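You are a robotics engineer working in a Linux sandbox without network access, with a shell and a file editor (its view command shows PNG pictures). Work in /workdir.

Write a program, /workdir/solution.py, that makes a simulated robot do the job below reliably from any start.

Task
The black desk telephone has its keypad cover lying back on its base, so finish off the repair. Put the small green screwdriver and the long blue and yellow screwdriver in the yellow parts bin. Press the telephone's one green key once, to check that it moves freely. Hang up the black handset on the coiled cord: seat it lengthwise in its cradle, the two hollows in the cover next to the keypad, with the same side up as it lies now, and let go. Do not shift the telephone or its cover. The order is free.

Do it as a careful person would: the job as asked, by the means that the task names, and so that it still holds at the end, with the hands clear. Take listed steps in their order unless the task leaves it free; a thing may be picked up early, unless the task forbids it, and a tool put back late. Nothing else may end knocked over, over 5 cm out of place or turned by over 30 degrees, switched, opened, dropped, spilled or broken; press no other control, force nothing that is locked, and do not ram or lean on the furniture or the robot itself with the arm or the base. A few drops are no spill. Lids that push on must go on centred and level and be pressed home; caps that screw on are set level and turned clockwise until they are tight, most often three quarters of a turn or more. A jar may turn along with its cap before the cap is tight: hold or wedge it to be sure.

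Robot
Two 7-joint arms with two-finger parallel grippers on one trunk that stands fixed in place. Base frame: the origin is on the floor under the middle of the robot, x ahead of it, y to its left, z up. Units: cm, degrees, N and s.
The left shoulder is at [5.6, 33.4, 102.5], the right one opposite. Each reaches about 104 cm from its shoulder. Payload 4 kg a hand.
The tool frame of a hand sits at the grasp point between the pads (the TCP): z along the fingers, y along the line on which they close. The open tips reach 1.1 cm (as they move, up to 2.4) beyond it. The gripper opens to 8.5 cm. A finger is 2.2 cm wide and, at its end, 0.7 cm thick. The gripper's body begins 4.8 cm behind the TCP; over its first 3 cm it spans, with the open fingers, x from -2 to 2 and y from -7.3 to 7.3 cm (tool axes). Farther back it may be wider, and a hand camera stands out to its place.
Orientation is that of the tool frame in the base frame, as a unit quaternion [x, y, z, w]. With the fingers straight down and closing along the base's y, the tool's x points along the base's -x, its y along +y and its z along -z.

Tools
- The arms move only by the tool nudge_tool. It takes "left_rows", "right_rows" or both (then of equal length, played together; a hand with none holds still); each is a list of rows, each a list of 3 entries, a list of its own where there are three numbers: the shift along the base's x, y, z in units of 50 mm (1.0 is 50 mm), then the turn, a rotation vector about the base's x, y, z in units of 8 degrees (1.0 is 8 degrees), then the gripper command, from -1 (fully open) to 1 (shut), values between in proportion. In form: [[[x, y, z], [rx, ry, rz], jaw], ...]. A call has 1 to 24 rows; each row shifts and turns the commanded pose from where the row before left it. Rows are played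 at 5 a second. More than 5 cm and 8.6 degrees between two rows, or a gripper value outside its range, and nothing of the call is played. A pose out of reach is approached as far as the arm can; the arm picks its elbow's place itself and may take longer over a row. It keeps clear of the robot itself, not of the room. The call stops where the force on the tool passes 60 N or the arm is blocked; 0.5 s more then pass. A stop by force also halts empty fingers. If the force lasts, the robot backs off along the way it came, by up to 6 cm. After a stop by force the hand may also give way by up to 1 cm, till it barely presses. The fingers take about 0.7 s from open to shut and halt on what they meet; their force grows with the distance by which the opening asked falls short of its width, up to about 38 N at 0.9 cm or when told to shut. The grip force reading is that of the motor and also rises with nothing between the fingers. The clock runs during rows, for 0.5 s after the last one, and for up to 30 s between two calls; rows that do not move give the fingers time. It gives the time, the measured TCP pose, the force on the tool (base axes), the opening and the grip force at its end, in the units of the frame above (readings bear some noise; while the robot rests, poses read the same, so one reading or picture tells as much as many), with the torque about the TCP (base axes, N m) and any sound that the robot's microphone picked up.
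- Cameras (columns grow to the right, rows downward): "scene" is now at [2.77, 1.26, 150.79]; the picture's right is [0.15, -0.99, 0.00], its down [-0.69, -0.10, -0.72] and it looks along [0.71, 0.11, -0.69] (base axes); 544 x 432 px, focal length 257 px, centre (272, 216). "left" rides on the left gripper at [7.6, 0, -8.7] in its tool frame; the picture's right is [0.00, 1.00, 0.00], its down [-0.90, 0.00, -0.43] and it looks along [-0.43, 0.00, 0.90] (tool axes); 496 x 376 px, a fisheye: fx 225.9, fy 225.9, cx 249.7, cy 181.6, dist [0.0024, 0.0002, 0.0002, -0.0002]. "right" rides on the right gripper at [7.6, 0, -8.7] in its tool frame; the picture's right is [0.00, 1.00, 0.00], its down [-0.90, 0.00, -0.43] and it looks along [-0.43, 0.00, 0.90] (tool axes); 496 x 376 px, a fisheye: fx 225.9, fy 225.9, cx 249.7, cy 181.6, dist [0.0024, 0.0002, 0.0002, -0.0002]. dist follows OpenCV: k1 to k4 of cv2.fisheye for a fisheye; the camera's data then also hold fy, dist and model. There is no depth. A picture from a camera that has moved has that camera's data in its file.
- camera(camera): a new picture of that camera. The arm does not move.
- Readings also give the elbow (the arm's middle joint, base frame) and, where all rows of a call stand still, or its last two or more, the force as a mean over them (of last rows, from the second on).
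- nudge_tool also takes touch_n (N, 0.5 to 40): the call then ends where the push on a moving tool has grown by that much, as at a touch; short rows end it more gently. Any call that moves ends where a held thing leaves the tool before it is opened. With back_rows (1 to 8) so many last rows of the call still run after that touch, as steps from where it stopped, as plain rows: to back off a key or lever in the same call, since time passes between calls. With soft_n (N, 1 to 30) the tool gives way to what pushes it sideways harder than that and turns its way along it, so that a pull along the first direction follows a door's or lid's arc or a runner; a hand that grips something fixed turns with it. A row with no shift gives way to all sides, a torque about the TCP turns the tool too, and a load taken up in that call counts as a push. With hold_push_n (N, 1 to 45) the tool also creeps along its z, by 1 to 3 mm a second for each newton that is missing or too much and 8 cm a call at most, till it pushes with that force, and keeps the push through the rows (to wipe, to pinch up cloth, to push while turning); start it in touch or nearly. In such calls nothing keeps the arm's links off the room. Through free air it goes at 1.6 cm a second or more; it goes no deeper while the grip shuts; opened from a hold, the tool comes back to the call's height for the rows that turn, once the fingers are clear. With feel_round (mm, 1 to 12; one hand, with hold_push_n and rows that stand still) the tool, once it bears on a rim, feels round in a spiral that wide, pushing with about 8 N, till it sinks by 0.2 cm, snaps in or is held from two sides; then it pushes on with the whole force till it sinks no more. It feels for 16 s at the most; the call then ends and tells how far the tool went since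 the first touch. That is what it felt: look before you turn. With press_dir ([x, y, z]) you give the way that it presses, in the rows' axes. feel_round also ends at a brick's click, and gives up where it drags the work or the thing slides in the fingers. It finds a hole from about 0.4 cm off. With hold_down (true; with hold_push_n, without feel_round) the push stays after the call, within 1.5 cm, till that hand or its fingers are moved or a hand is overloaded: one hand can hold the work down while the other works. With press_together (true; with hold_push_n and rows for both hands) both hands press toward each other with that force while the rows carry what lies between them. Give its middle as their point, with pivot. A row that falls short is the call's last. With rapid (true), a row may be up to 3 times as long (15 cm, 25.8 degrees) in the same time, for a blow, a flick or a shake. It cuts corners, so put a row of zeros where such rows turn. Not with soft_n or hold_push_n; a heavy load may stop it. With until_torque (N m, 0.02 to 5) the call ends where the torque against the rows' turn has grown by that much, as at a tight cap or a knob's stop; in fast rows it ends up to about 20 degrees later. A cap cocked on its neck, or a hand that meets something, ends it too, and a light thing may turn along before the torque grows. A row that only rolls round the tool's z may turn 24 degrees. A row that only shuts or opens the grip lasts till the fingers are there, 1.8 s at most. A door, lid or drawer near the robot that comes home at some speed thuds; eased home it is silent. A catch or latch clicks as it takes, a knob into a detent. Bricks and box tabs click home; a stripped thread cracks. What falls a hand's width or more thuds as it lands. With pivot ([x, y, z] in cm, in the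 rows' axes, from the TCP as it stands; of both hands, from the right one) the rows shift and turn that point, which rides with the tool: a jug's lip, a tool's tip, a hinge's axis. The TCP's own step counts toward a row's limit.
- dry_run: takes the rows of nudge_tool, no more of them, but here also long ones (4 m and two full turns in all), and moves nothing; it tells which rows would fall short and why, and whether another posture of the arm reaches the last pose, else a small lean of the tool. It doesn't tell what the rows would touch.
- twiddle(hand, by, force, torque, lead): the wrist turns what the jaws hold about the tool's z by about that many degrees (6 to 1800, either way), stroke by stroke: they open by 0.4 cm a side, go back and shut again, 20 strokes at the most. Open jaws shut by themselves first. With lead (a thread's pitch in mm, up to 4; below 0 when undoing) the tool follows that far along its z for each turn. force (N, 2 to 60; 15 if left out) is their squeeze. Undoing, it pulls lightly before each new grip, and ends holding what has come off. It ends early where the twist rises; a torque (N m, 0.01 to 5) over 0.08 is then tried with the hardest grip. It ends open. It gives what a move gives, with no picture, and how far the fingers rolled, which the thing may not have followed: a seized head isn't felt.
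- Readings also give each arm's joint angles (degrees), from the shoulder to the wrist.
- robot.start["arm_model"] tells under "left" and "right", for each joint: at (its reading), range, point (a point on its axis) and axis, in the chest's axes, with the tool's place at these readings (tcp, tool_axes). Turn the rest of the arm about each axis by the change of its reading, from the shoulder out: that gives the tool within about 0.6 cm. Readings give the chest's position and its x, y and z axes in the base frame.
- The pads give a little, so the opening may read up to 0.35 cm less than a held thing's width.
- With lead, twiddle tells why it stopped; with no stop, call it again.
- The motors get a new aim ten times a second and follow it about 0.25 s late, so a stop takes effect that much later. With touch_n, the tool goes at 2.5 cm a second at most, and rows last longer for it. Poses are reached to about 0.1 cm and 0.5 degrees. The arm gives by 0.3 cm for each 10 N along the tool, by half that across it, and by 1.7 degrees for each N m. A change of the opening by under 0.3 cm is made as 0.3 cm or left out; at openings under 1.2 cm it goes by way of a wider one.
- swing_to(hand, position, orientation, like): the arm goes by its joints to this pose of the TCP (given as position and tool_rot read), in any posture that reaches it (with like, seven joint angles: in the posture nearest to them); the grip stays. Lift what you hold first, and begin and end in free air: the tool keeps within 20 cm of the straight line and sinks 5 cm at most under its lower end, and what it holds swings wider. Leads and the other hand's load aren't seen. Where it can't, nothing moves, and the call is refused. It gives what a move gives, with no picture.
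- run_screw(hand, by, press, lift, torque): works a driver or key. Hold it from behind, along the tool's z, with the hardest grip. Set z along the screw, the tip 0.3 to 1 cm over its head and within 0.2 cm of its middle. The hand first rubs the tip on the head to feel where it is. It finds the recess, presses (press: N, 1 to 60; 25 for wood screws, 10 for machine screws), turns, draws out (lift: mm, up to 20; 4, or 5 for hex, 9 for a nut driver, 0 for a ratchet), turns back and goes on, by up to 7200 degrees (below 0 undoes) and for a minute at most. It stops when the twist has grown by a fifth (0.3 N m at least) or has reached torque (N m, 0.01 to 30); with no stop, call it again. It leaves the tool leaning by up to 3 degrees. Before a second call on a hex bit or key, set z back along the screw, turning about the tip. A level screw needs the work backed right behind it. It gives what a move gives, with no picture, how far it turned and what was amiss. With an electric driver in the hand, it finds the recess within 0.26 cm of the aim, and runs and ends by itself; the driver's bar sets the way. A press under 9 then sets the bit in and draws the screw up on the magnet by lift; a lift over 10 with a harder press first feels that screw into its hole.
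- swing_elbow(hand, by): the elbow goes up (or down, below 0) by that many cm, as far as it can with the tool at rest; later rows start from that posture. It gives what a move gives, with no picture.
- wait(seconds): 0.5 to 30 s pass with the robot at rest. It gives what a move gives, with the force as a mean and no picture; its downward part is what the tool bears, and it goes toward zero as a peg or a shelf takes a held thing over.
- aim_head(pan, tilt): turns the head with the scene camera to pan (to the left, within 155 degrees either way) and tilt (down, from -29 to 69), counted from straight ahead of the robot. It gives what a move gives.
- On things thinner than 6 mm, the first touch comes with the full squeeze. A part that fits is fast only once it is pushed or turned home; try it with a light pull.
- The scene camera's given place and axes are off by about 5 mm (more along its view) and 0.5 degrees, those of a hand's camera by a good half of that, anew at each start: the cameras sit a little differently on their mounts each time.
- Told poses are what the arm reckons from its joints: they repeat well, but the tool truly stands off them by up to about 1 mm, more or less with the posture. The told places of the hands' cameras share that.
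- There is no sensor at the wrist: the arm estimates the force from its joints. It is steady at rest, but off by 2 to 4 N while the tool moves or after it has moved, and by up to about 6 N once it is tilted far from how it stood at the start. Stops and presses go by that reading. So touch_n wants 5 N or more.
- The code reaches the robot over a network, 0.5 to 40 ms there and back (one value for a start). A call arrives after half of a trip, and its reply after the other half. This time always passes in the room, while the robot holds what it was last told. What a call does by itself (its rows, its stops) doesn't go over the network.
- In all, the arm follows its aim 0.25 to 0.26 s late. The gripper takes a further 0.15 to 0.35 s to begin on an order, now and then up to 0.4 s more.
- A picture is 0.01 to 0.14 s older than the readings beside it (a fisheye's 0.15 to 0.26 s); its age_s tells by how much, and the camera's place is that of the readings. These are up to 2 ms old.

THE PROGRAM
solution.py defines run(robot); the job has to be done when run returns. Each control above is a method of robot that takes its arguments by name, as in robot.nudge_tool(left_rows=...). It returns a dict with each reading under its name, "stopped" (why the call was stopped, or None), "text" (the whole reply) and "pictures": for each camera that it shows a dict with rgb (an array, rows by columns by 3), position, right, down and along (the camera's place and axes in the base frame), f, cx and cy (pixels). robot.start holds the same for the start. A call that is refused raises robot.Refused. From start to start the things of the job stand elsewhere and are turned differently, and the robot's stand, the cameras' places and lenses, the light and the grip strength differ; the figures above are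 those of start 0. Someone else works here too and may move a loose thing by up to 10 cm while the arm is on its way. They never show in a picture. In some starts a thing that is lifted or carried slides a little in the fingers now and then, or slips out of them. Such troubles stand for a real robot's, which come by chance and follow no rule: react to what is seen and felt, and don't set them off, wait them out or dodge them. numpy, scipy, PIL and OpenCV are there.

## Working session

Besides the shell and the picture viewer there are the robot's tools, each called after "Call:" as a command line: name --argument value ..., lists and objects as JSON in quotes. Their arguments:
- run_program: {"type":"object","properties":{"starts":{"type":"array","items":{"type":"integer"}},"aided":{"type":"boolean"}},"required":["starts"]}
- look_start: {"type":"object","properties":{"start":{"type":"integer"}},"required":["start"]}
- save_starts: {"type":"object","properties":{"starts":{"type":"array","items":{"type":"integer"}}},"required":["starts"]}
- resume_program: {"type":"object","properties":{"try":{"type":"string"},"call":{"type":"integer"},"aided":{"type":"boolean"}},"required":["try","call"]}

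Start 0 reads:
clock: 0.0
left_position: [46.11, 28.75, 109.08]
left_tool_rot: [0.0, 1.0, 0.0, 0.0]
left_wrist_force: [0.0, 0.0, 0.0]
left_torque: [0.0, 0.0, 0.0]
left_grip_width: 8.53
left_gripper_force: 0.0
left_joint angles: [-41.9, 33.6, -84.5, 82.4, 33.5, 93.3, 140.7]
left_elbow: [22.21, 49.0, 137.88]
right_position: [36.76, -8.03, 116.66]
right_tool_rot: [0.0, 1.0, 0.0, 0.0]
right_wrist_force: [0.0, 0.0, 0.0]
right_torque: [0.0, 0.0, 0.0]
right_grip_width: 8.53
right_gripper_force: 0.1
right_joint angles: [35.0, 11.7, -5.1, 71.2, 1.0, 97.1, 140.1]
right_elbow: [13.22, -28.58, 143.7]
chest position: [-0.0, -0.01, 102.48]
chest axes: [[1.0, 0.0, 0.0], [0.0, 1.0, 0.0], [0.0, 0.0, 1.0]]
head pan, tilt: [8.6, 44.0]
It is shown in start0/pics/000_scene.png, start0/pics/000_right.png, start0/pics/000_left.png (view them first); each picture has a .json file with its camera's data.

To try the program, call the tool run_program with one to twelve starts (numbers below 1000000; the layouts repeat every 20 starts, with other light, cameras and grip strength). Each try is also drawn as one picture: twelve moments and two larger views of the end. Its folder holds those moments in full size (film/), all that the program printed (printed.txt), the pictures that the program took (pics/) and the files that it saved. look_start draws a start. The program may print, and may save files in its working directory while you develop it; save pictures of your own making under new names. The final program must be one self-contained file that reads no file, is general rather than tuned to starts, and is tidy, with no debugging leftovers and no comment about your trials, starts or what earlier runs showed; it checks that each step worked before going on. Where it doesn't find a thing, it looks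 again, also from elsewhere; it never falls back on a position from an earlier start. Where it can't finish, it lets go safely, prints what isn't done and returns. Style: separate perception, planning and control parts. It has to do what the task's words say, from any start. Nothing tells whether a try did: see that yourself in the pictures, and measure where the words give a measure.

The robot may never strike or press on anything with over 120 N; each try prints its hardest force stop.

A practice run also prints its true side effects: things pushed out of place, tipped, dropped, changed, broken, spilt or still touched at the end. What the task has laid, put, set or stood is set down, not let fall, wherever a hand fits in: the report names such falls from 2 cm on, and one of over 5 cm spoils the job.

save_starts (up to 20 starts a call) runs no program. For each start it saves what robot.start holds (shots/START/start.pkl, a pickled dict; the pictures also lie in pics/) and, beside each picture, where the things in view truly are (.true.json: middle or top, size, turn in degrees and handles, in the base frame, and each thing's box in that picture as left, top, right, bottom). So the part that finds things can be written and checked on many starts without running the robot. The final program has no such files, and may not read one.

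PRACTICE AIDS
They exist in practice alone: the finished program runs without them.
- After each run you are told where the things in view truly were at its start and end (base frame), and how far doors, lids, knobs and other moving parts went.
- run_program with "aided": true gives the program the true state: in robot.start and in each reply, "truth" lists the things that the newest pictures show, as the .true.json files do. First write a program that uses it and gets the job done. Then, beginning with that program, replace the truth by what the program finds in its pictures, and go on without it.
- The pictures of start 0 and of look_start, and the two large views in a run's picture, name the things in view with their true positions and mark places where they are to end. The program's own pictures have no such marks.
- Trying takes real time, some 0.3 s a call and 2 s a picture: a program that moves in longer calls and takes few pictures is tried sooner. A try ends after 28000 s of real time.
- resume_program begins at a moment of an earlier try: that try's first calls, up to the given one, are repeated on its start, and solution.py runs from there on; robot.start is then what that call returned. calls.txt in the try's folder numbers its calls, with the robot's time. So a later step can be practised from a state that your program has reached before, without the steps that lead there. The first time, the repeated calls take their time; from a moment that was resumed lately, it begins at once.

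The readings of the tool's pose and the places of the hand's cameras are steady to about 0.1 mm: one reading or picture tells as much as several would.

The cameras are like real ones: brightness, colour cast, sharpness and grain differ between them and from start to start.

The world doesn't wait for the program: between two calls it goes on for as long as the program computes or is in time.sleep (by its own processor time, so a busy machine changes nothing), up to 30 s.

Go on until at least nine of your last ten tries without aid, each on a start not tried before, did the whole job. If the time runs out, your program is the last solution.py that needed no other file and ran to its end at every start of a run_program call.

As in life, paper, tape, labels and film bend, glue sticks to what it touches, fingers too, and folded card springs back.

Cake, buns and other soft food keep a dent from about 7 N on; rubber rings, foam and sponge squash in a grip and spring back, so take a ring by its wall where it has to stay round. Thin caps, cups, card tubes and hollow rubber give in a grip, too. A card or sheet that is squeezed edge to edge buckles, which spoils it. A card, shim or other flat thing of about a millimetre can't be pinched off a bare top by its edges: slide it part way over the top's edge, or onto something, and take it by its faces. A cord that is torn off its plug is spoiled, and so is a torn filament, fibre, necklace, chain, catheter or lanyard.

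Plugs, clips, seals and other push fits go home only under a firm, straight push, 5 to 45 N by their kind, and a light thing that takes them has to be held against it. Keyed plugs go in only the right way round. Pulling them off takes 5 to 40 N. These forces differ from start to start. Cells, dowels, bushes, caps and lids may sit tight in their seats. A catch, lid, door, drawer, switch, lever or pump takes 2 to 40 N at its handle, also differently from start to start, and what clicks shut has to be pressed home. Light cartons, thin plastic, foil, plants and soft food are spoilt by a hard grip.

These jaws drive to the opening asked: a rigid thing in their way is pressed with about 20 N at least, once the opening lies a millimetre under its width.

```bash
cd /workdir; ls -laR . | head -50; cat start0/pics/*.json; nproc; free -g; python3 -c "import numpy, scipy, cv2, PIL; print(numpy.__version__, scipy.__version__, cv2.__version__, PIL.__version__)"; python3 --version
```

```text
.:
total 16
drwxr-xr-x  4 agent agent 4096 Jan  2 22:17 .
drwxr-xr-x 22 root  root  4096 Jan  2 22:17 ..
drwxr-xr-x  2 agent agent 4096 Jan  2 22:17 pics
drwxr-xr-x  3 agent agent 4096 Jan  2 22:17 start0

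./pics:
total 8
drwxr-xr-x 2 agent agent 4096 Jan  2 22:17 .
drwxr-xr-x 4 agent agent 4096 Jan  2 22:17 ..

./start0:
total 12
drwxr-xr-x 3 agent agent 4096 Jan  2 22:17 .
drwxr-xr-x 4 agent agent 4096 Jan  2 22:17 ..
drwxr-xr-x 2 agent agent 4096 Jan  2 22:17 pics

./start0/pics:
total 932
drwxr-xr-x 2 agent agent   4096 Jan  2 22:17 .
drwxr-xr-x 3 agent agent   4096 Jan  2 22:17 ..
-rw-r--r-- 1 agent agent    269 Jan  1  1970 000_left.json
-rw-r--r-- 1 agent agent 305879 Jan  1  1970 000_left.png
-rw-r--r-- 1 agent agent    268 Jan  1  1970 000_right.json
-rw-r--r-- 1 agent agent 283758 Jan  1  1970 000_right.png
-rw-r--r-- 1 agent agent    193 Jan  1  1970 000_scene.json
-rw-r--r-- 1 agent agent 336383 Jan  1  1970 000_scene.png
{"position": [38.43, 28.83, 117.77], "right": [0.0002, 1.0, 0.0013], "down": [0.9021, -0.0007, 0.4315], "along": [0.4315, 0.0011, -0.9021], "f": 225.9, "cx": 249.7, "cy": 181.6, "fy": 225.9, "dist": [0.0024, 0.0002, 0.0002, -0.0002], "model": "fisheye", "age_s": 0.203}{"position": [29.17, -8.01, 125.33], "right": [0.0007, 1.0, 0.0018], "down": [0.9019, -0.0014, 0.432], "along": [0.4321, 0.0013, -0.9019], "f": 225.9, "cx": 249.7, "cy": 181.6, "fy": 225.9, "dist": [0.0024, 0.0002, 0.0002, -0.0002], "model": "fisheye", "age_s": 0.229}{"position": [2.77, 1.26, 150.79], "right": [0.1491, -0.9888, 0.0], "down": [-0.6863, -0.1035, -0.7199], "along": [0.7119, 0.1073, -0.694], "f": 256.6, "cx": 272.0, "cy": 216.0, "age_s": 0.022}2
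               total        used        free      shared  buff/cache   available
Mem:               3           0           3           0           0           3
Swap:              0           0           0
2.3.5 1.16.1 4.12.0 12.3.0
Python 3.13.15
```

View /workdir/start0/pics/000_scene.png

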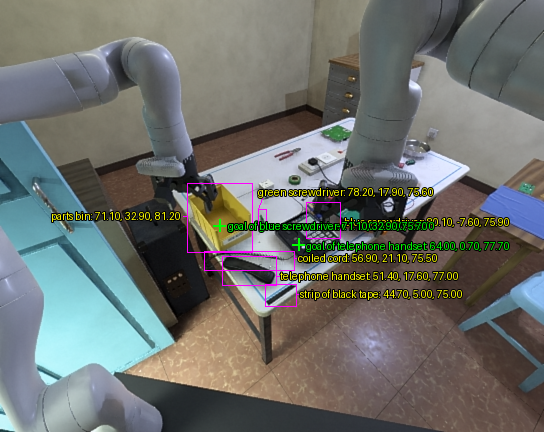

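View /workdir/start0/pics/000_right.png

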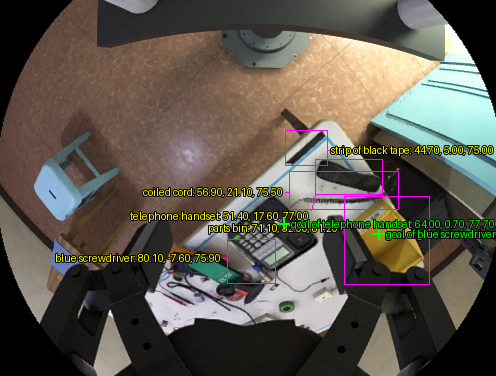

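View /workdir/start0/pics/000_left.png

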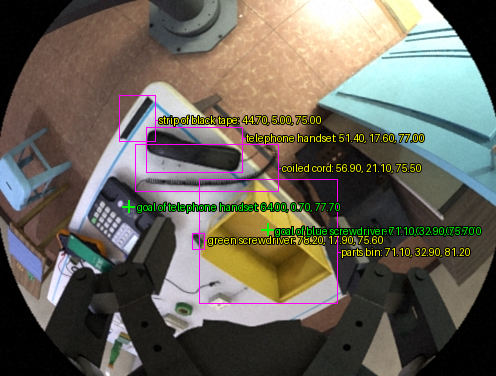

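Call:
save_starts --starts '[0,1,2,3,4,5,6,7,8,9,10,11,12,13,14,15,16,17,18,19]'

```text
shots/0: start.pkl, pics/000_scene.true.json, pics/000_right.true.json, pics/000_left.true.json
shots/1: start.pkl, pics/000_scene.true.json, pics/000_right.true.json, pics/000_left.true.json
shots/2: start.pkl, pics/000_scene.true.json, pics/000_right.true.json, pics/000_left.true.json
shots/3: start.pkl, pics/000_scene.true.json, pics/000_right.true.json, pics/000_left.true.json
shots/4: start.pkl, pics/000_scene.true.json, pics/000_right.true.json, pics/000_left.true.json
shots/5: start.pkl, pics/000_scene.true.json, pics/000_right.true.json, pics/000_left.true.json
shots/6: start.pkl, pics/000_scene.true.json, pics/000_right.true.json, pics/000_left.true.json
shots/7: start.pkl, pics/000_scene.true.json, pics/000_right.true.json, pics/000_left.true.json
shots/8: start.pkl, pics/000_scene.true.json, pics/000_right.true.json, pics/000_left.true.json
shots/9: start.pkl, pics/000_scene.true.json, pics/000_right.true.json, pics/000_left.true.json
shots/10: start.pkl, pics/000_scene.true.json, pics/000_right.true.json, pics/000_left.true.json
shots/11: start.pkl, pics/000_scene.true.json, pics/000_right.true.json, pics/000_left.true.json
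shots/12: start.pkl, pics/000_scene.true.json, pics/000_right.true.json, pics/000_left.true.json
shots/13: start.pkl, pics/000_scene.true.json, pics/000_right.true.json, pics/000_left.true.json
shots/14: start.pkl, pics/000_scene.true.json, pics/000_right.true.json, pics/000_left.true.json
shots/15: start.pkl, pics/000_scene.true.json, pics/000_right.true.json, pics/000_left.true.json
shots/16: start.pkl, pics/000_scene.true.json, pics/000_right.true.json, pics/000_left.true.json
shots/17: start.pkl, pics/000_scene.true.json, pics/000_right.true.json, pics/000_left.true.json
shots/18: start.pkl, pics/000_scene.true.json, pics/000_right.true.json, pics/000_left.true.json
shots/19: start.pkl, pics/000_scene.true.json, pics/000_right.true.json, pics/000_left.true.json
```

```bash
cd /workdir; ls -R shots/0; cat shots/0/pics/000_scene.true.json; echo; cat shots/0/pics/000_left.true.json; echo; python3 -c "
import pickle
s=pickle.load(open('shots/0/start.pkl','rb'))
for k,v in s.items():
    if k=='pictures':
        for c,p in v.items(): print(c,{a:(b if a!='rgb' else b.shape) for a,b in p.items()})
    else: print(k, ':', v)
"
```

```text
shots/0:
pics
start.pkl

shots/0/pics:
000_left.json
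000_left.png
000_left.true.json
000_right.json
000_right.png
000_right.true.json
000_scene.json
000_scene.png
000_scene.true.json
{"time_s": 0.0, "things": [{"name": "green screwdriver", "centre": [78.2, 17.9, 75.6], "size": [11.9, 1.5, 1.5], "yaw": 23.0, "tilt": 3, "foot_top_z": [74.6, 76.7], "box": [258, 209, 266, 229]}, {"name": "parts bin", "centre": [71.1, 32.9, 81.2], "size": [15.0, 23.5, 12.5], "yaw": -45.0, "tilt": 0, "foot_top_z": [75.0, 87.5], "handles": [[63.0, 24.8, 81.5]], "box": [187, 183, 252, 252]}, {"name": "blue screwdriver", "centre": [80.1, -7.6, 75.9], "size": [22.0, 2.7, 2.7], "yaw": -141.0, "tilt": 3, "foot_top_z": [73.9, 77.9], "box": [306, 202, 340, 238]}, {"name": "telephone handset", "centre": [51.4, 17.6, 77.0], "size": [4.9, 19.2, 4.0], "yaw": 166.0, "tilt": 0, "foot_top_z": [75.0, 79.0], "box": [222, 256, 276, 285]}, {"name": "handset cradle", "top": [64.0, 0.7, 77.7], "size": [5.4, 19.8], "yaw": -45.0}, {"name": "coiled cord", "centre": [56.9, 21.1, 75.5], "corners": [[54.8, 33.3, 74.9], [51.3, 32.5, 74.5], [60.5, 2.5, 75.9], [60.5, 2.5, 75.9]], "top_z": 76.4, "box": [204, 251, 294, 270]}, {"name": "strip of black tape", "centre": [44.7, 5.0, 75.0], "size": [11.7, 1.8, 0.0], "yaw": -45.0, "tilt": 0, "foot_top_z": [75.0, 75.0], "box": [265, 284, 296, 306]}]}
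{"time_s": 0.0, "things": [{"name": "green screwdriver", "centre": [78.2, 17.9, 75.6], "size": [11.9, 1.5, 1.5], "yaw": 23.0, "tilt": 3, "foot_top_z": [74.6, 76.7], "box": [192, 233, 204, 249]}, {"name": "parts bin", "centre": [71.1, 32.9, 81.2], "size": [15.0, 23.5, 12.5], "yaw": -45.0, "tilt": 0, "foot_top_z": [75.0, 87.5], "handles": [[63.0, 24.8, 81.5]], "box": [199, 179, 337, 303]}, {"name": "blue screwdriver", "centre": [80.1, -7.6, 75.9], "size": [22.0, 2.7, 2.7], "yaw": -141.0, "tilt": 3, "foot_top_z": [73.9, 77.9]}, {"name": "telephone handset", "centre": [51.4, 17.6, 77.0], "size": [4.9, 19.2, 4.0], "yaw": 166.0, "tilt": 0, "foot_top_z": [75.0, 79.0], "box": [146, 127, 242, 172]}, {"name": "handset cradle", "top": [64.0, 0.7, 77.7], "size": [5.4, 19.8], "yaw": -45.0}, {"name": "coiled cord", "centre": [56.9, 21.1, 75.5], "corners": [[54.8, 33.3, 74.9], [51.3, 32.5, 74.5], [60.5, 2.5, 75.9], [60.5, 2.5, 75.9]], "top_z": 76.4, "box": [135, 144, 278, 191]}, {"name": "strip of black tape", "centre": [44.7, 5.0, 75.0], "size": [11.7, 1.8, 0.0], "yaw": -45.0, "tilt": 0, "foot_top_z": [75.0, 75.0], "box": [119, 95, 155, 141]}]}
stopped : None
text : clock: 0.0
left_position: [46.11, 28.75, 109.08]
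left_tool_rot: [0.0, 1.0, 0.0, 0.0]
left_wrist_force: [0.0, 0.0, 0.0]
left_torque: [0.0, 0.0, 0.0]
left_grip_width: 8.53
left_gripper_force: 0.0
left_joint angles: [-41.9, 33.6, -84.5, 82.4, 33.5, 93.3, 140.7]
left_elbow: [22.21, 49.0, 137.88]
right_position: [36.76, -8.03, 116.66]
right_tool_rot: [0.0, 1.0, 0.0, 0.0]
right_wrist_force: [0.0, 0.0, 0.0]
right_torque: [0.0, 0.0, 0.0]
right_grip_width: 8.53
right_gripper_force: 0.1
right_joint angles: [35.0, 11.7, -5.1, 71.2, 1.0, 97.1, 140.1]
right_elbow: [13.22, -28.58, 143.7]
chest position: [-0.0, -0.01, 102.48]
chest axes: [[1.0, 0.0, 0.0], [0.0, 1.0, 0.0], [0.0, 0.0, 1.0]]
head pan, tilt: [8.6, 44.0]
clock : 0.0
left_position : [46.11, 28.75, 109.08]
left_tool_rot : [0.0, 1.0, 0.0, 0.0]
left_wrist_force : [0.0, 0.0, 0.0]
left_torque : [0.0, 0.0, 0.0]
left_grip_width : 8.53
left_gripper_force : 0.0
left_joint angles : [-41.9, 33.6, -84.5, 82.4, 33.5, 93.3, 140.7]
left_elbow : [22.21, 49.0, 137.88]
right_position : [36.76, -8.03, 116.66]
right_tool_rot : [0.0, 1.0, 0.0, 0.0]
right_wrist_force : [0.0, 0.0, 0.0]
right_torque : [0.0, 0.0, 0.0]
right_grip_width : 8.53
right_gripper_force : 0.1
right_joint angles : [35.0, 11.7, -5.1, 71.2, 1.0, 97.1, 140.1]
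right_elbow : [13.22, -28.58, 143.7]
chest position : [-0.0, -0.01, 102.48]
chest axes : [[1.0, 0.0, 0.0], [0.0, 1.0, 0.0], [0.0, 0.0, 1.0]]
head pan, tilt : [8.6, 44.0]
scene {'position': array([  2.77,   1.26, 150.79]), 'right': array([ 0.1491, -0.9888,  0.    ]), 'down': array([-0.6863, -0.1035, -0.7199]), 'along': array([ 0.7119,  0.1073, -0.694 ]), 'f': 256.6, 'cx': 272.0, 'cy': 216.0, 'age_s': 0.022, 'rgb': (432, 544, 3)}
right {'position': array([ 29.17,  -8.01, 125.33]), 'right': array([7.0e-04, 1.0e+00, 1.8e-03]), 'down': array([ 0.9019, -0.0014,  0.432 ]), 'along': array([ 0.4321,  0.0013, -0.9019]), 'f': 225.9, 'cx': 249.7, 'cy': 181.6, 'fy': 225.9, 'dist': array([ 0.0024,  0.0002,  0.0002, -0.0002]), 'model': 'fisheye', 'age_s': 0.229, 'rgb': (376, 496, 3)}
left {'position': array([ 38.43,  28.83, 117.77]), 'right': array([2.0e-04, 1.0e+00, 1.3e-03]), 'down': array([ 9.021e-01, -7.000e-04,  4.315e-01]), 'along': array([ 0.4315,  0.0011, -0.9021]), 'f': 225.9, 'cx': 249.7, 'cy': 181.6, 'fy': 225.9, 'dist': array([ 0.0024,  0.0002,  0.0002, -0.0002]), 'model': 'fisheye', 'age_s': 0.203, 'rgb': (376, 496, 3)}
arm_model : {'left': {'at': [-41.93, 33.63, -84.5, 82.38, 33.54, 93.31, 140.72], 'range': [[-175.0, 175.0], [-126.0, 126.0], [-175.0, 175.0], [2.0, 145.0], [-175.0, 175.0], [-117.0, 117.0], [-175.0, 175.0]], 'point': [[6.0, 33.0, -12.84], [5.64, 33.4, 0.0], [13.88, 41.66, 17.52], [22.2, 49.05, 35.39], [37.95, 35.47, 36.94], [46.13, 28.77, 37.56], [46.12, 28.76, 20.81]], 'axis': [[0.0, 0.0, -1.0], [-0.6683, 0.7439, 0.0], [0.412, 0.3701, 0.8326], [0.5526, 0.6251, -0.5513], [0.7727, -0.6321, 0.0579], [0.6331, 0.7741, 0.0003], [0.0003, 0.0002, -1.0]], 'slides': [False, False, False, False, False, False, False], 'tcp': [46.12, 28.76, 6.61], 'tool_axes': [[-1.0,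 -0.0001, -0.0003], [-0.0001, 1.0, 0.0002], [0.0003, 0.0002, -1.0]]}, 'right': {'at': [35.0, 11.69, -5.13, 71.24, 1.04, 97.05, 140.07], 'range': [[-175.0, 175.0], [-126.0, 126.0], [-175.0, 175.0], [2.0, 145.0], [-175.0, 175.0], [-117.0, 117.0], [-175.0, 175.0]], 'point': [[6.0, -33.0, -12.84], [6.31, -33.44, 0.0], [10.17, -31.52, 20.6], [13.25, -28.58, 41.21], [28.71, -14.83, 43.81], [36.76, -8.08, 45.12], [36.76, -8.05, 28.37]], 'axis': [[0.0, 0.0, 1.0], [-0.5735, 0.8192, 0.0], [-0.166, -0.1162, -0.9793], [-0.643, 0.7657, 0.0181], [-0.7613, -0.6364, -0.1238], [-0.6414, 0.7672, 0.0002], [-0.0007, -0.0008, 1.0]], 'slides': [False, False, False, False, False, False, False], 'tcp': [36.77, -8.04, 14.17], 'tool_axes': [[-1.0, 0.0005, -0.0007], [0.0005, 1.0, 0.0008], [0.0007, 0.0008, -1.0]]}}
```

```bash
cd /workdir; mkdir -p dev view; cat > dev/summ.py <<'E'
import pickle, json, numpy as np
for i in range(20):
    s=pickle.load(open(f'shots/{i}/start.pkl','rb'))
    th={}
    for c in ['scene','left','right']:
        for t in json.load(open(f'shots/{i}/pics/000_{c}.true.json'))['things']:
            th.setdefault(t['name'],t)
    print(i,'L',s['left_position'],'R',s['right_position'],'head',s['head pan, tilt'],'chest',s['chest position'], 'f',s['pictures']['scene']['f'], s['pictures']['left']['f'])
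    for n,t in th.items():
        print('   ',n,t.get('centre',t.get('top')),t.get('size'),t.get('yaw'),t.get('tilt'),t.get('foot_top_z'),t.get('corners',''))
E
python3 dev/summ.py
python3 - <<'E'
from PIL import Image
for k in range(5):
    im=Image.new('RGB',(544*2*1+0,432*2))
    for j in range(4):
        a=Image.open(f'/workdir/shots/{k*4+j}/pics/000_scene.png')
        im.paste(a,((j%2)*544,(j//2)*432))
    im=im.resize((1632,1296),Image.LANCZOS)
    im.save(f'/workdir/view/scenes{k}.png')
E
```

```text
0 L [46.11, 28.75, 109.08] R [36.76, -8.03, 116.66] head [8.6, 44.0] chest [-0.0, -0.01, 102.48] f 256.6 225.9
    green screwdriver [78.2, 17.9, 75.6] [11.9, 1.5, 1.5] 23.0 3 [74.6, 76.7] 
    parts bin [71.1, 32.9, 81.2] [15.0, 23.5, 12.5] -45.0 0 [75.0, 87.5] 
    blue screwdriver [80.1, -7.6, 75.9] [22.0, 2.7, 2.7] -141.0 3 [73.9, 77.9] 
    telephone handset [51.4, 17.6, 77.0] [4.9, 19.2, 4.0] 166.0 0 [75.0, 79.0] 
    handset cradle [64.0, 0.7, 77.7] [5.4, 19.8] -45.0 None None 
    coiled cord [56.9, 21.1, 75.5] None None None None [[54.8, 33.3, 74.9], [51.3, 32.5, 74.5], [60.5, 2.5, 75.9], [60.5, 2.5, 75.9]]
    strip of black tape [44.7, 5.0, 75.0] [11.7, 1.8, 0.0] -45.0 0 [75.0, 75.0] 
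1 L [38.14, 25.66, 118.48] R [45.12, -8.9, 109.64] head [21.0, 52.2] chest [0.01, -0.0, 102.47] f 209.7 225.9
    green screwdriver [77.4, 28.4, 75.6] [11.9, 1.5, 1.5] 36.0 3 [74.6, 76.7] 
    parts bin [64.0, 32.9, 81.2] [15.0, 23.5, 12.5] -45.0 0 [75.0, 87.5] 
    blue screwdriver [73.1, -7.6, 75.9] [22.0, 2.7, 2.7] -141.0 3 [73.9, 77.9] 
    telephone handset [44.3, 17.6, 77.0] [4.9, 19.2, 4.0] 166.0 0 [75.0, 79.0] 
    handset cradle [56.9, 0.8, 77.7] [5.4, 19.8] -45.0 None None 
    star key [56.3, -6.4, 78.2] None None None None 
    seven key [57.6, -5.2, 78.3] None None None None 
    zero key [57.9, -8.0, 78.2] None None None None 
    four key [58.9, -3.9, 78.5] None None None None 
    five key [60.5, -5.4, 78.5] None None None None 
    one key [60.2, -2.6, 78.7] None None None None 
    six key [62.0, -7.0, 78.5] None None None None 
    telephone cover [61.5, -2.2, 78.0] [17.8, 18.4, 3.1] -45.0 0 [76.4, 79.5] 
    strip of black tape [37.7, 5.1, 75.0] [11.7, 1.8, 0.0] -45.0 0 [75.0, 75.0] 
    telephone base [63.1, -0.7, 76.7] [17.8, 18.4, 3.4] -46.0 0 [75.0, 78.4] 
    smartphone [73.7, -18.0, 79.5] [7.9, 1.1, 17.0] -40.0 90 [78.9, 80.0] 
2 L [42.6, 17.27, 113.84] R [42.0, -18.76, 115.42] head [-2.0, 65.0] chest [-0.03, 0.01, 102.48] f 238.6 225.9
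    green screwdriver [69.9, 17.6, 75.6] [11.9, 1.5, 1.5] 135.0 3 [74.6, 76.7] 
    parts bin [56.9, 25.8, 81.2] [15.0, 23.5, 12.5] -45.0 0 [75.0, 87.5] 
    blue screwdriver [66.0, -14.7, 75.9] [22.0, 2.7, 2.7] -141.0 3 [73.9, 77.9] 
    telephone handset [37.2, 10.5, 77.0] [4.9, 19.2, 4.0] 166.0 0 [75.0, 79.0] 
    handset cradle [49.8, -6.3, 77.7] [5.4, 19.8] -45.0 None None 
    star key [49.2, -13.5, 78.2] None None None None 
    zero key [50.8, -15.1, 78.2] None None None None 
    coiled cord [42.7, 14.0, 75.5] None None None None [[40.6, 26.2, 74.9], [37.2, 25.5, 74.5], [46.3, -4.6, 75.9], [46.3, -4.6, 75.9]]
    hash key [52.4, -16.7, 78.2] None None None None 
    telephone cover [54.4, -9.3, 78.0] [17.8, 18.4, 3.1] -45.0 0 [76.4, 79.5] 
    hook switch [54.7, -1.4, 78.6] None None None None 
    telephone base [56.1, -7.8, 76.7] [17.8, 18.4, 3.4] -46.0 0 [75.0, 78.4] 
    smartphone [66.7, -25.1, 79.5] [7.9, 1.1, 17.0] -40.0 90 [78.9, 80.0] 
    strip of black tape [30.6, -2.0, 75.0] [11.7, 1.8, 0.0] -45.0 0 [75.0, 75.0] 
3 L [36.75, 7.95, 117.42] R [45.0, -30.53, 110.81] head [-5.2, 53.2] chest [0.01, -0.0, 102.48] f 229.8 225.9
    green screwdriver [78.4, 0.2, 75.6] [11.9, 1.5, 1.5] 21.0 3 [74.6, 76.7] 
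    parts bin [67.5, 15.2, 81.2] [15.0, 23.5, 12.5] -45.0 0 [75.0, 87.5] 
    blue screwdriver [76.6, -25.3, 75.9] [22.0, 2.7, 2.7] -141.0 3 [73.9, 77.9] 
    telephone handset [47.8, 0.0, 77.0] [4.9, 19.2, 4.0] 166.0 0 [75.0, 79.0] 
    handset cradle [60.4, -16.9, 77.7] [5.4, 19.8] -45.0 None None 
    telephone cover [65.0, -19.8, 78.0] [17.8, 18.4, 3.1] -45.0 0 [76.4, 79.5] 
    strip of black tape [41.2, -12.6, 75.0] [11.7, 1.8, 0.0] -45.0 0 [75.0, 75.0] 
    telephone base [66.7, -18.3, 76.7] [17.8, 18.4, 3.4] -46.0 0 [75.0, 78.4] 
4 L [36.15, 28.45, 117.08] R [44.41, -11.9, 109.76] head [6.6, 48.7] chest [0.01, 0.0, 102.5] f 247.2 225.9
    green screwdriver [61.1, 13.8, 75.6] [11.9, 1.5, 1.5] -131.0 3 [74.6, 76.7] 
    parts bin [67.5, 36.4, 81.2] [15.0, 23.5, 12.5] -45.0 0 [75.0, 87.5] 
    blue screwdriver [76.6, -4.1, 75.9] [22.0, 2.7, 2.7] -141.0 3 [73.9, 77.9] 
    telephone handset [47.8, 21.2, 77.0] [4.9, 19.2, 4.0] 166.0 0 [75.0, 79.0] 
    handset cradle [60.4, 4.3, 77.7] [5.4, 19.8] -45.0 None None 
    telephone cover [65.0, 1.4, 78.0] [17.8, 18.4, 3.1] -45.0 0 [76.4, 79.5] 
    strip of black tape [41.2, 8.6, 75.0] [11.7, 1.8, 0.0] -45.0 0 [75.0, 75.0] 
    telephone base [66.7, 2.9, 76.7] [17.8, 18.4, 3.4] -46.0 0 [75.0, 78.4] 
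    smartphone [77.3, -14.5, 79.5] [7.9, 1.1, 17.0] -40.0 90 [78.9, 80.0] 
5 L [30.17, 58.36, 118.17] R [34.47, -14.99, 117.77] head [13.2, 52.2] chest [-0.01, 0.0, 102.48] f 240.3 225.9
    parts bin [64.0, 25.8, 81.2] [15.0, 23.5, 12.5] -45.0 0 [75.0, 87.5] 
    blue screwdriver [73.1, -14.7, 75.9] [22.0, 2.7, 2.7] -141.0 3 [73.9, 77.9] 
    telephone handset [44.3, 10.5, 77.0] [4.9, 19.2, 4.0] 166.0 0 [75.0, 79.0] 
    handset cradle [56.9, -6.3, 77.7] [5.4, 19.8] -45.0 None None 
    blue door [18.7, 85.4, 102.9] None None None None 
    strip of black tape [37.7, -2.0, 75.0] [11.7, 1.8, 0.0] -45.0 0 [75.0, 75.0] 
6 L [35.92, 11.22, 115.0] R [42.43, -17.53, 113.07] head [6.9, 54.1] chest [0.0, 0.0, 102.48] f 281.7 225.9
    green screwdriver [70.0, 5.5, 75.6] [11.9, 1.5, 1.5] -71.0 3 [74.6, 76.7] 
    parts bin [60.4, 22.3, 81.2] [15.0, 23.5, 12.5] -45.0 0 [75.0, 87.5] 
    blue screwdriver [69.5, -18.2, 75.9] [22.0, 2.7, 2.7] -141.0 3 [73.9, 77.9] 
    telephone handset [40.8, 7.0, 77.0] [4.9, 19.2, 4.0] 166.0 0 [75.0, 79.0] 
    handset cradle [53.4, -9.8, 77.7] [5.4, 19.8] -45.0 None None 
    telephone cover [57.9, -12.8, 78.0] [17.8, 18.4, 3.1] -45.0 0 [76.4, 79.5] 
    strip of black tape [34.1, -5.5, 75.0] [11.7, 1.8, 0.0] -45.0 0 [75.0, 75.0] 
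    coiled cord [46.3, 10.5, 75.5] None None None None [[44.2, 22.7, 74.9], [40.7, 22.0, 74.5], [49.9, -8.1, 75.9], [49.9, -8.1, 75.9]]
    telephone base [59.6, -11.3, 76.7] [17.8, 18.4, 3.4] -46.0 0 [75.0, 78.4] 
    smartphone [70.2, -28.6, 79.5] [7.9, 1.1, 17.0] -40.0 90 [78.9, 80.0] 
7 L [40.29, 22.11, 116.59] R [37.06, -6.52, 115.54] head [13.0, 52.0] chest [-0.02, 0.01, 102.49] f 248.0 225.9
    green screwdriver [76.4, 21.6, 75.6] [11.9, 1.5, 1.5] 103.0 3 [74.6, 76.7] 
    parts bin [67.5, 36.4, 81.2] [15.0, 23.5, 12.5] -45.0 0 [75.0, 87.5] 
    blue screwdriver [76.6, -4.1, 75.9] [22.0, 2.7, 2.7] -141.0 3 [73.9, 77.9] 
    telephone handset [47.8, 21.2, 77.0] [4.9, 19.2, 4.0] 166.0 0 [75.0, 79.0] 
    handset cradle [60.4, 4.3, 77.7] [5.4, 19.8] -45.0 None None 
    coiled cord [53.3, 24.6, 75.5] None None None None [[51.2, 36.8, 74.9], [47.8, 36.1, 74.5], [56.9, 6.0, 75.9], [56.9, 6.0, 75.9]]
    strip of black tape [41.2, 8.6, 75.0] [11.7, 1.8, 0.0] -45.0 0 [75.0, 75.0] 
8 L [43.54, 14.78, 114.18] R [42.78, -16.9, 109.89] head [5.9, 57.4] chest [0.01, -0.0, 102.49] f 205.9 225.9
    green screwdriver [69.3, 7.6, 75.6] [11.9, 1.5, 1.5] 33.0 3 [74.6, 76.7] 
    parts bin [56.9, 25.8, 81.2] [15.0, 23.5, 12.5] -45.0 0 [75.0, 87.5] 
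    blue screwdriver [66.0, -14.7, 75.9] [22.0, 2.7, 2.7] -141.0 3 [73.9, 77.9] 
    speaker key [54.2, -18.4, 78.2] None None None None 
    telephone handset [37.2, 10.6, 77.0] [4.9, 19.2, 4.0] 166.0 0 [75.0, 79.0] 
    handset cradle [49.8, -6.3, 77.7] [5.4, 19.8] -45.0 None None 
    star key [49.2, -13.5, 78.2] None None None None 
    zero key [50.8, -15.1, 78.2] None None None None 
    seven key [50.5, -12.2, 78.3] None None None None 
    eight key [52.1, -13.8, 78.3] None None None None 
    hash key [52.4, -16.7, 78.2] None None None None 
    four key [51.8, -10.9, 78.5] None None None None 
    nine key [53.7, -15.4, 78.3] None None None None 
    five key [53.4, -12.5, 78.5] None None None None 
    one key [53.1, -9.7, 78.7] None None None None 
    six key [55.0, -14.1, 78.5] None None None None 
9 L [35.81, 11.58, 115.26] R [40.62, -21.48, 108.97] head [11.4, 56.7] chest [0.0, -0.01, 102.47] f 250.8 225.9
    green screwdriver [71.6, -0.9, 75.6] [11.9, 1.5, 1.5] -56.0 3 [74.6, 76.7] 
    parts bin [64.0, 18.8, 81.2] [15.0, 23.5, 12.5] -45.0 0 [75.0, 87.5] 
    blue screwdriver [73.1, -21.7, 75.9] [22.0, 2.7, 2.7] -141.0 3 [73.9, 77.9] 
    telephone handset [44.3, 3.5, 77.0] [4.9, 19.2, 4.0] 166.0 0 [75.0, 79.0] 
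    handset cradle [56.9, -13.4, 77.7] [5.4, 19.8] -45.0 None None 
    strip of black tape [37.7, -9.1, 75.0] [11.7, 1.8, 0.0] -45.0 0 [75.0, 75.0] 
    telephone cover [61.5, -16.3, 78.0] [17.8, 18.4, 3.1] -45.0 0 [76.4, 79.5] 
    telephone base [63.1, -14.8, 76.7] [17.8, 18.4, 3.4] -46.0 0 [75.0, 78.4] 
    coiled cord [49.8, 7.0, 75.5] None None None None [[47.7, 19.2, 74.9], [44.2, 18.4, 74.5], [53.4, -11.7, 75.9], [53.4, -11.7, 75.9]]
10 L [42.89, 16.55, 112.54] R [43.55, -14.79, 114.33] head [13.9, 56.4] chest [-0.01, 0.0, 102.48] f 261.9 225.9
    green screwdriver [78.4, 11.3, 75.6] [11.9, 1.5, 1.5] 16.0 3 [74.6, 76.7] 
    parts bin [71.1, 25.8, 81.2] [15.0, 23.5, 12.5] -45.0 0 [75.0, 87.5] 
    blue screwdriver [80.2, -14.7, 75.9] [22.0, 2.7, 2.7] -141.0 3 [73.9, 77.9] 
    telephone handset [51.4, 10.6, 77.0] [4.9, 19.2, 4.0] 166.0 0 [75.0, 79.0] 
    handset cradle [64.0, -6.3, 77.7] [5.4, 19.8] -45.0 None None 
    coiled cord [56.9, 14.0, 75.5] None None None None [[54.8, 26.2, 74.9], [51.3, 25.5, 74.5], [60.5, -4.6, 75.9], [60.5, -4.6, 75.9]]
    strip of black tape [44.7, -2.0, 75.0] [11.7, 1.8, 0.0] -45.0 0 [75.0, 75.0] 
    telephone cover [68.5, -9.2, 78.0] [17.8, 18.4, 3.1] -45.0 0 [76.4, 79.5] 
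11 L [35.46, 12.39, 115.33] R [34.62, -14.8, 117.78] head [1.9, 61.8] chest [0.01, -0.0, 102.47] f 268.3 225.9
    green screwdriver [69.9, 6.7, 75.6] [11.9, 1.5, 1.5] -155.0 3 [74.6, 76.7] 
    parts bin [56.9, 18.8, 81.2] [15.0, 23.5, 12.5] -45.0 0 [75.0, 87.5] 
    blue screwdriver [66.0, -21.7, 75.9] [22.0, 2.7, 2.7] -141.0 3 [73.9, 77.9] 
    telephone handset [37.2, 3.5, 77.0] [4.9, 19.2, 4.0] 166.0 0 [75.0, 79.0] 
    handset cradle [49.8, -13.4, 77.7] [5.4, 19.8] -45.0 None None 
    coiled cord [42.7, 7.0, 75.5] None None None None [[40.6, 19.2, 74.9], [37.2, 18.4, 74.5], [46.3, -11.7, 75.9], [46.3, -11.7, 75.9]]
    strip of black tape [30.6, -9.1, 75.0] [11.7, 1.8, 0.0] -45.0 0 [75.0, 75.0] 
    telephone cover [54.4, -16.3, 78.0] [17.8, 18.4, 3.1] -45.0 0 [76.4, 79.5] 
12 L [34.94, 13.91, 118.96] R [41.71, -19.42, 113.57] head [10.2, 51.7] chest [0.01, 0.01, 102.5] f 274.2 225.9
    green screwdriver [71.0, 12.3, 75.6] [11.9, 1.5, 1.5] 95.0 3 [74.6, 76.7] 
    parts bin [60.5, 22.3, 81.2] [15.0, 23.5, 12.5] -45.0 0 [75.0, 87.5] 
    blue screwdriver [69.5, -18.2, 75.9] [22.0, 2.7, 2.7] -141.0 3 [73.9, 77.9] 
    telephone handset [40.8, 7.0, 77.0] [4.9, 19.2, 4.0] 166.0 0 [75.0, 79.0] 
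    handset cradle [53.4, -9.9, 77.7] [5.4, 19.8] -45.0 None None 
    telephone cover [57.9, -12.8, 78.0] [17.8, 18.4, 3.1] -45.0 0 [76.4, 79.5] 
    strip of black tape [34.1, -5.6, 75.0] [11.7, 1.8, 0.0] -45.0 0 [75.0, 75.0] 
    telephone base [59.6, -11.3, 76.7] [17.8, 18.4, 3.4] -46.0 0 [75.0, 78.4] 
13 L [40.01, 22.67, 112.71] R [35.7, -11.79, 115.44] head [3.6, 50.8] chest [-0.0, -0.0, 102.46] f 241.0 225.9
    green screwdriver [71.1, 8.2, 75.6] [11.9, 1.5, 1.5] -14.0 3 [74.6, 76.7] 
    parts bin [64.0, 25.8, 81.2] [15.0, 23.5, 12.5] -45.0 0 [75.0, 87.5] 
    blue screwdriver [73.1, -14.7, 75.9] [22.0, 2.7, 2.7] -141.0 3 [73.9, 77.9] 
    telephone handset [44.3, 10.6, 77.0] [4.9, 19.2, 4.0] 166.0 0 [75.0, 79.0] 
    handset cradle [56.9, -6.3, 77.7] [5.4, 19.8] -45.0 None None 
    coiled cord [49.8, 14.0, 75.5] None None None None [[47.7, 26.2, 74.9], [44.2, 25.5, 74.5], [53.4, -4.6, 75.9], [53.4, -4.6, 75.9]]
    strip of black tape [37.7, -2.0, 75.0] [11.7, 1.8, 0.0] -45.0 0 [75.0, 75.0] 
14 L [41.65, 19.5, 116.39] R [41.02, -20.77, 109.42] head [-0.6, 60.0] chest [0.0, -0.0, 102.48] f 237.1 225.9
    green screwdriver [73.7, 13.7, 75.6] [11.9, 1.5, 1.5] 122.0 3 [74.6, 76.7] 
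    parts bin [60.4, 22.3, 81.2] [15.0, 23.5, 12.5] -45.0 0 [75.0, 87.5] 
    blue screwdriver [69.5, -18.2, 75.9] [22.0, 2.7, 2.7] -141.0 3 [73.9, 77.9] 
    telephone handset [40.8, 7.0, 77.0] [4.9, 19.2, 4.0] 166.0 0 [75.0, 79.0] 
    handset cradle [53.4, -9.8, 77.7] [5.4, 19.8] -45.0 None None 
    star key [52.8, -17.1, 78.2] None None None None 
    zero key [54.4, -18.6, 78.2] None None None None 
    seven key [54.1, -15.8, 78.3] None None None None 
    eight key [55.6, -17.3, 78.3] None None None None 
    telephone cover [57.9, -12.8, 78.0] [17.8, 18.4, 3.1] -45.0 0 [76.4, 79.5] 
    strip of black tape [34.1, -5.5, 75.0] [11.7, 1.8, 0.0] -45.0 0 [75.0, 75.0] 
    telephone base [59.6, -11.3, 76.7] [17.8, 18.4, 3.4] -46.0 0 [75.0, 78.4] 
    coiled cord [46.3, 10.5, 75.5] None None None None [[44.2, 22.7, 74.9], [40.7, 22.0, 74.5], [49.9, -8.1, 75.9], [49.9, -8.1, 75.9]]
    smartphone [70.2, -28.6, 79.5] [7.9, 1.1, 17.0] -40.0 90 [78.9, 80.0] 
15 L [41.58, 19.52, 116.21] R [35.65, -12.15, 117.52] head [10.0, 51.4] chest [0.0, 0.02, 102.48] f 204.5 225.9
    green screwdriver [74.0, 16.8, 75.6] [11.9, 1.5, 1.5] -175.0 3 [74.6, 76.7] 
    parts bin [67.5, 29.3, 81.2] [15.0, 23.5, 12.5] -45.0 0 [75.0, 87.5] 
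    blue screwdriver [76.6, -11.2, 75.9] [22.0, 2.7, 2.7] -141.0 3 [73.9, 77.9] 
    telephone handset [47.8, 14.1, 77.0] [4.9, 19.2, 4.0] 166.0 0 [75.0, 79.0] 
    handset cradle [60.4, -2.8, 77.7] [5.4, 19.8] -45.0 None None 
    coiled cord [53.4, 17.6, 75.5] None None None None [[51.3, 29.8, 74.9], [47.8, 29.0, 74.5], [56.9, -1.1, 75.9], [56.9, -1.1, 75.9]]
    strip of black tape [41.2, 1.5, 75.0] [11.7, 1.8, 0.0] -45.0 0 [75.0, 75.0] 
16 L [42.12, 18.4, 109.44] R [34.5, -15.09, 117.0] head [12.6, 53.2] chest [0.0, 0.01, 102.5] f 215.1 225.9
    green screwdriver [72.6, 12.6, 75.6] [11.9, 1.5, 1.5] -166.0 3 [74.6, 76.7] 
    parts bin [64.0, 25.8, 81.2] [15.0, 23.5, 12.5] -45.0 0 [75.0, 87.5] 
    blue screwdriver [73.1, -14.7, 75.9] [22.0, 2.7, 2.7] -141.0 3 [73.9, 77.9] 
    telephone handset [44.3, 10.6, 77.0] [4.9, 19.2, 4.0] 166.0 0 [75.0, 79.0] 
    handset cradle [56.9, -6.3, 77.7] [5.4, 19.8] -45.0 None None 
    coiled cord [49.8, 14.0, 75.5] None None None None [[47.7, 26.2, 74.9], [44.2, 25.5, 74.5], [53.4, -4.6, 75.9], [53.4, -4.6, 75.9]]
    strip of black tape [37.7, -2.0, 75.0] [11.7, 1.8, 0.0] -45.0 0 [75.0, 75.0] 
    star key [56.3, -13.5, 78.2] None None None None 
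17 L [42.18, 18.39, 114.37] R [34.5, -14.94, 116.76] head [13.4, 49.6] chest [-0.02, 0.0, 102.48] f 220.2 225.9
    green screwdriver [71.7, 0.3, 75.6] [11.9, 1.5, 1.5] -132.0 3 [74.6, 76.7] 
    parts bin [60.4, 22.3, 81.2] [15.0, 23.5, 12.5] -45.0 0 [75.0, 87.5] 
    blue screwdriver [69.5, -18.2, 75.9] [22.0, 2.7, 2.7] -141.0 3 [73.9, 77.9] 
    telephone handset [40.8, 7.0, 77.0] [4.9, 19.2, 4.0] 166.0 0 [75.0, 79.0] 
    handset cradle [53.4, -9.8, 77.7] [5.4, 19.8] -45.0 None None 
    coiled cord [46.3, 10.5, 75.5] None None None None [[44.2, 22.7, 74.9], [40.7, 22.0, 74.5], [49.9, -8.1, 75.9], [49.9, -8.1, 75.9]]
    strip of black tape [34.1, -5.5, 75.0] [11.7, 1.8, 0.0] -45.0 0 [75.0, 75.0] 
18 L [41.19, 20.44, 110.16] R [34.38, -15.27, 117.59] head [-0.6, 59.0] chest [0.0, 0.01, 102.48] f 236.2 225.9
    green screwdriver [65.2, 8.9, 75.6] [11.9, 1.5, 1.5] 64.0 3 [74.6, 76.7] 
    parts bin [56.9, 25.8, 81.2] [15.0, 23.5, 12.5] -45.0 0 [75.0, 87.5] 
    blue screwdriver [66.0, -14.7, 75.9] [22.0, 2.7, 2.7] -141.0 3 [73.9, 77.9] 
    speaker key [54.2, -18.4, 78.2] None None None None 
    telephone handset [37.2, 10.6, 77.0] [4.9, 19.2, 4.0] 166.0 0 [75.0, 79.0] 
    handset cradle [49.8, -6.3, 77.7] [5.4, 19.8] -45.0 None None 
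    coiled cord [42.7, 14.0, 75.5] None None None None [[40.6, 26.2, 74.9], [37.2, 25.5, 74.5], [46.3, -4.6, 75.9], [46.3, -4.6, 75.9]]
    hook switch [54.7, -1.4, 78.6] None None None None 
    star key [49.2, -13.5, 78.2] None None None None 
    seven key [50.5, -12.2, 78.3] None None None None 
    zero key [50.8, -15.1, 78.2] None None None None 
    strip of black tape [30.6, -2.0, 75.0] [11.7, 1.8, 0.0] -45.0 0 [75.0, 75.0] 
    four key [51.8, -10.9, 78.5] None None None None 
    eight key [52.1, -13.8, 78.3] None None None None 
    hash key [52.4, -16.7, 78.2] None None None None 
    five key [53.4, -12.5, 78.5] None None None None 
19 L [39.27, 23.92, 110.85] R [45.04, -9.18, 112.5] head [16.7, 48.2] chest [-0.01, -0.01, 102.49] f 224.7 225.9
    green screwdriver [70.3, 15.9, 75.6] [11.9, 1.5, 1.5] 83.0 3 [74.6, 76.7] 
    parts bin [64.0, 32.9, 81.2] [15.0, 23.5, 12.5] -45.0 0 [75.0, 87.5] 
    blue screwdriver [73.1, -7.6, 75.9] [22.0, 2.7, 2.7] -141.0 3 [73.9, 77.9] 
    telephone handset [44.3, 17.6, 77.0] [4.9, 19.2, 4.0] 166.0 0 [75.0, 79.0] 
    handset cradle [56.9, 0.7, 77.7] [5.4, 19.8] -45.0 None None 
    coiled cord [49.8, 21.1, 75.5] None None None None [[47.7, 33.3, 74.9], [44.2, 32.5, 74.5], [53.4, 2.5, 75.9], [53.4, 2.5, 75.9]]
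    telephone cover [61.5, -2.2, 78.0] [17.8, 18.4, 3.1] -45.0 0 [76.4, 79.5] 
    strip of black tape [37.7, 5.0, 75.0] [11.7, 1.8, 0.0] -45.0 0 [75.0, 75.0] 
    telephone base [63.1, -0.7, 76.7] [17.8, 18.4, 3.4] -46.0 0 [75.0, 78.4] 
    smartphone [73.7, -18.0, 79.5] [7.9, 1.1, 17.0] -40.0 90 [78.9, 80.0] 
```

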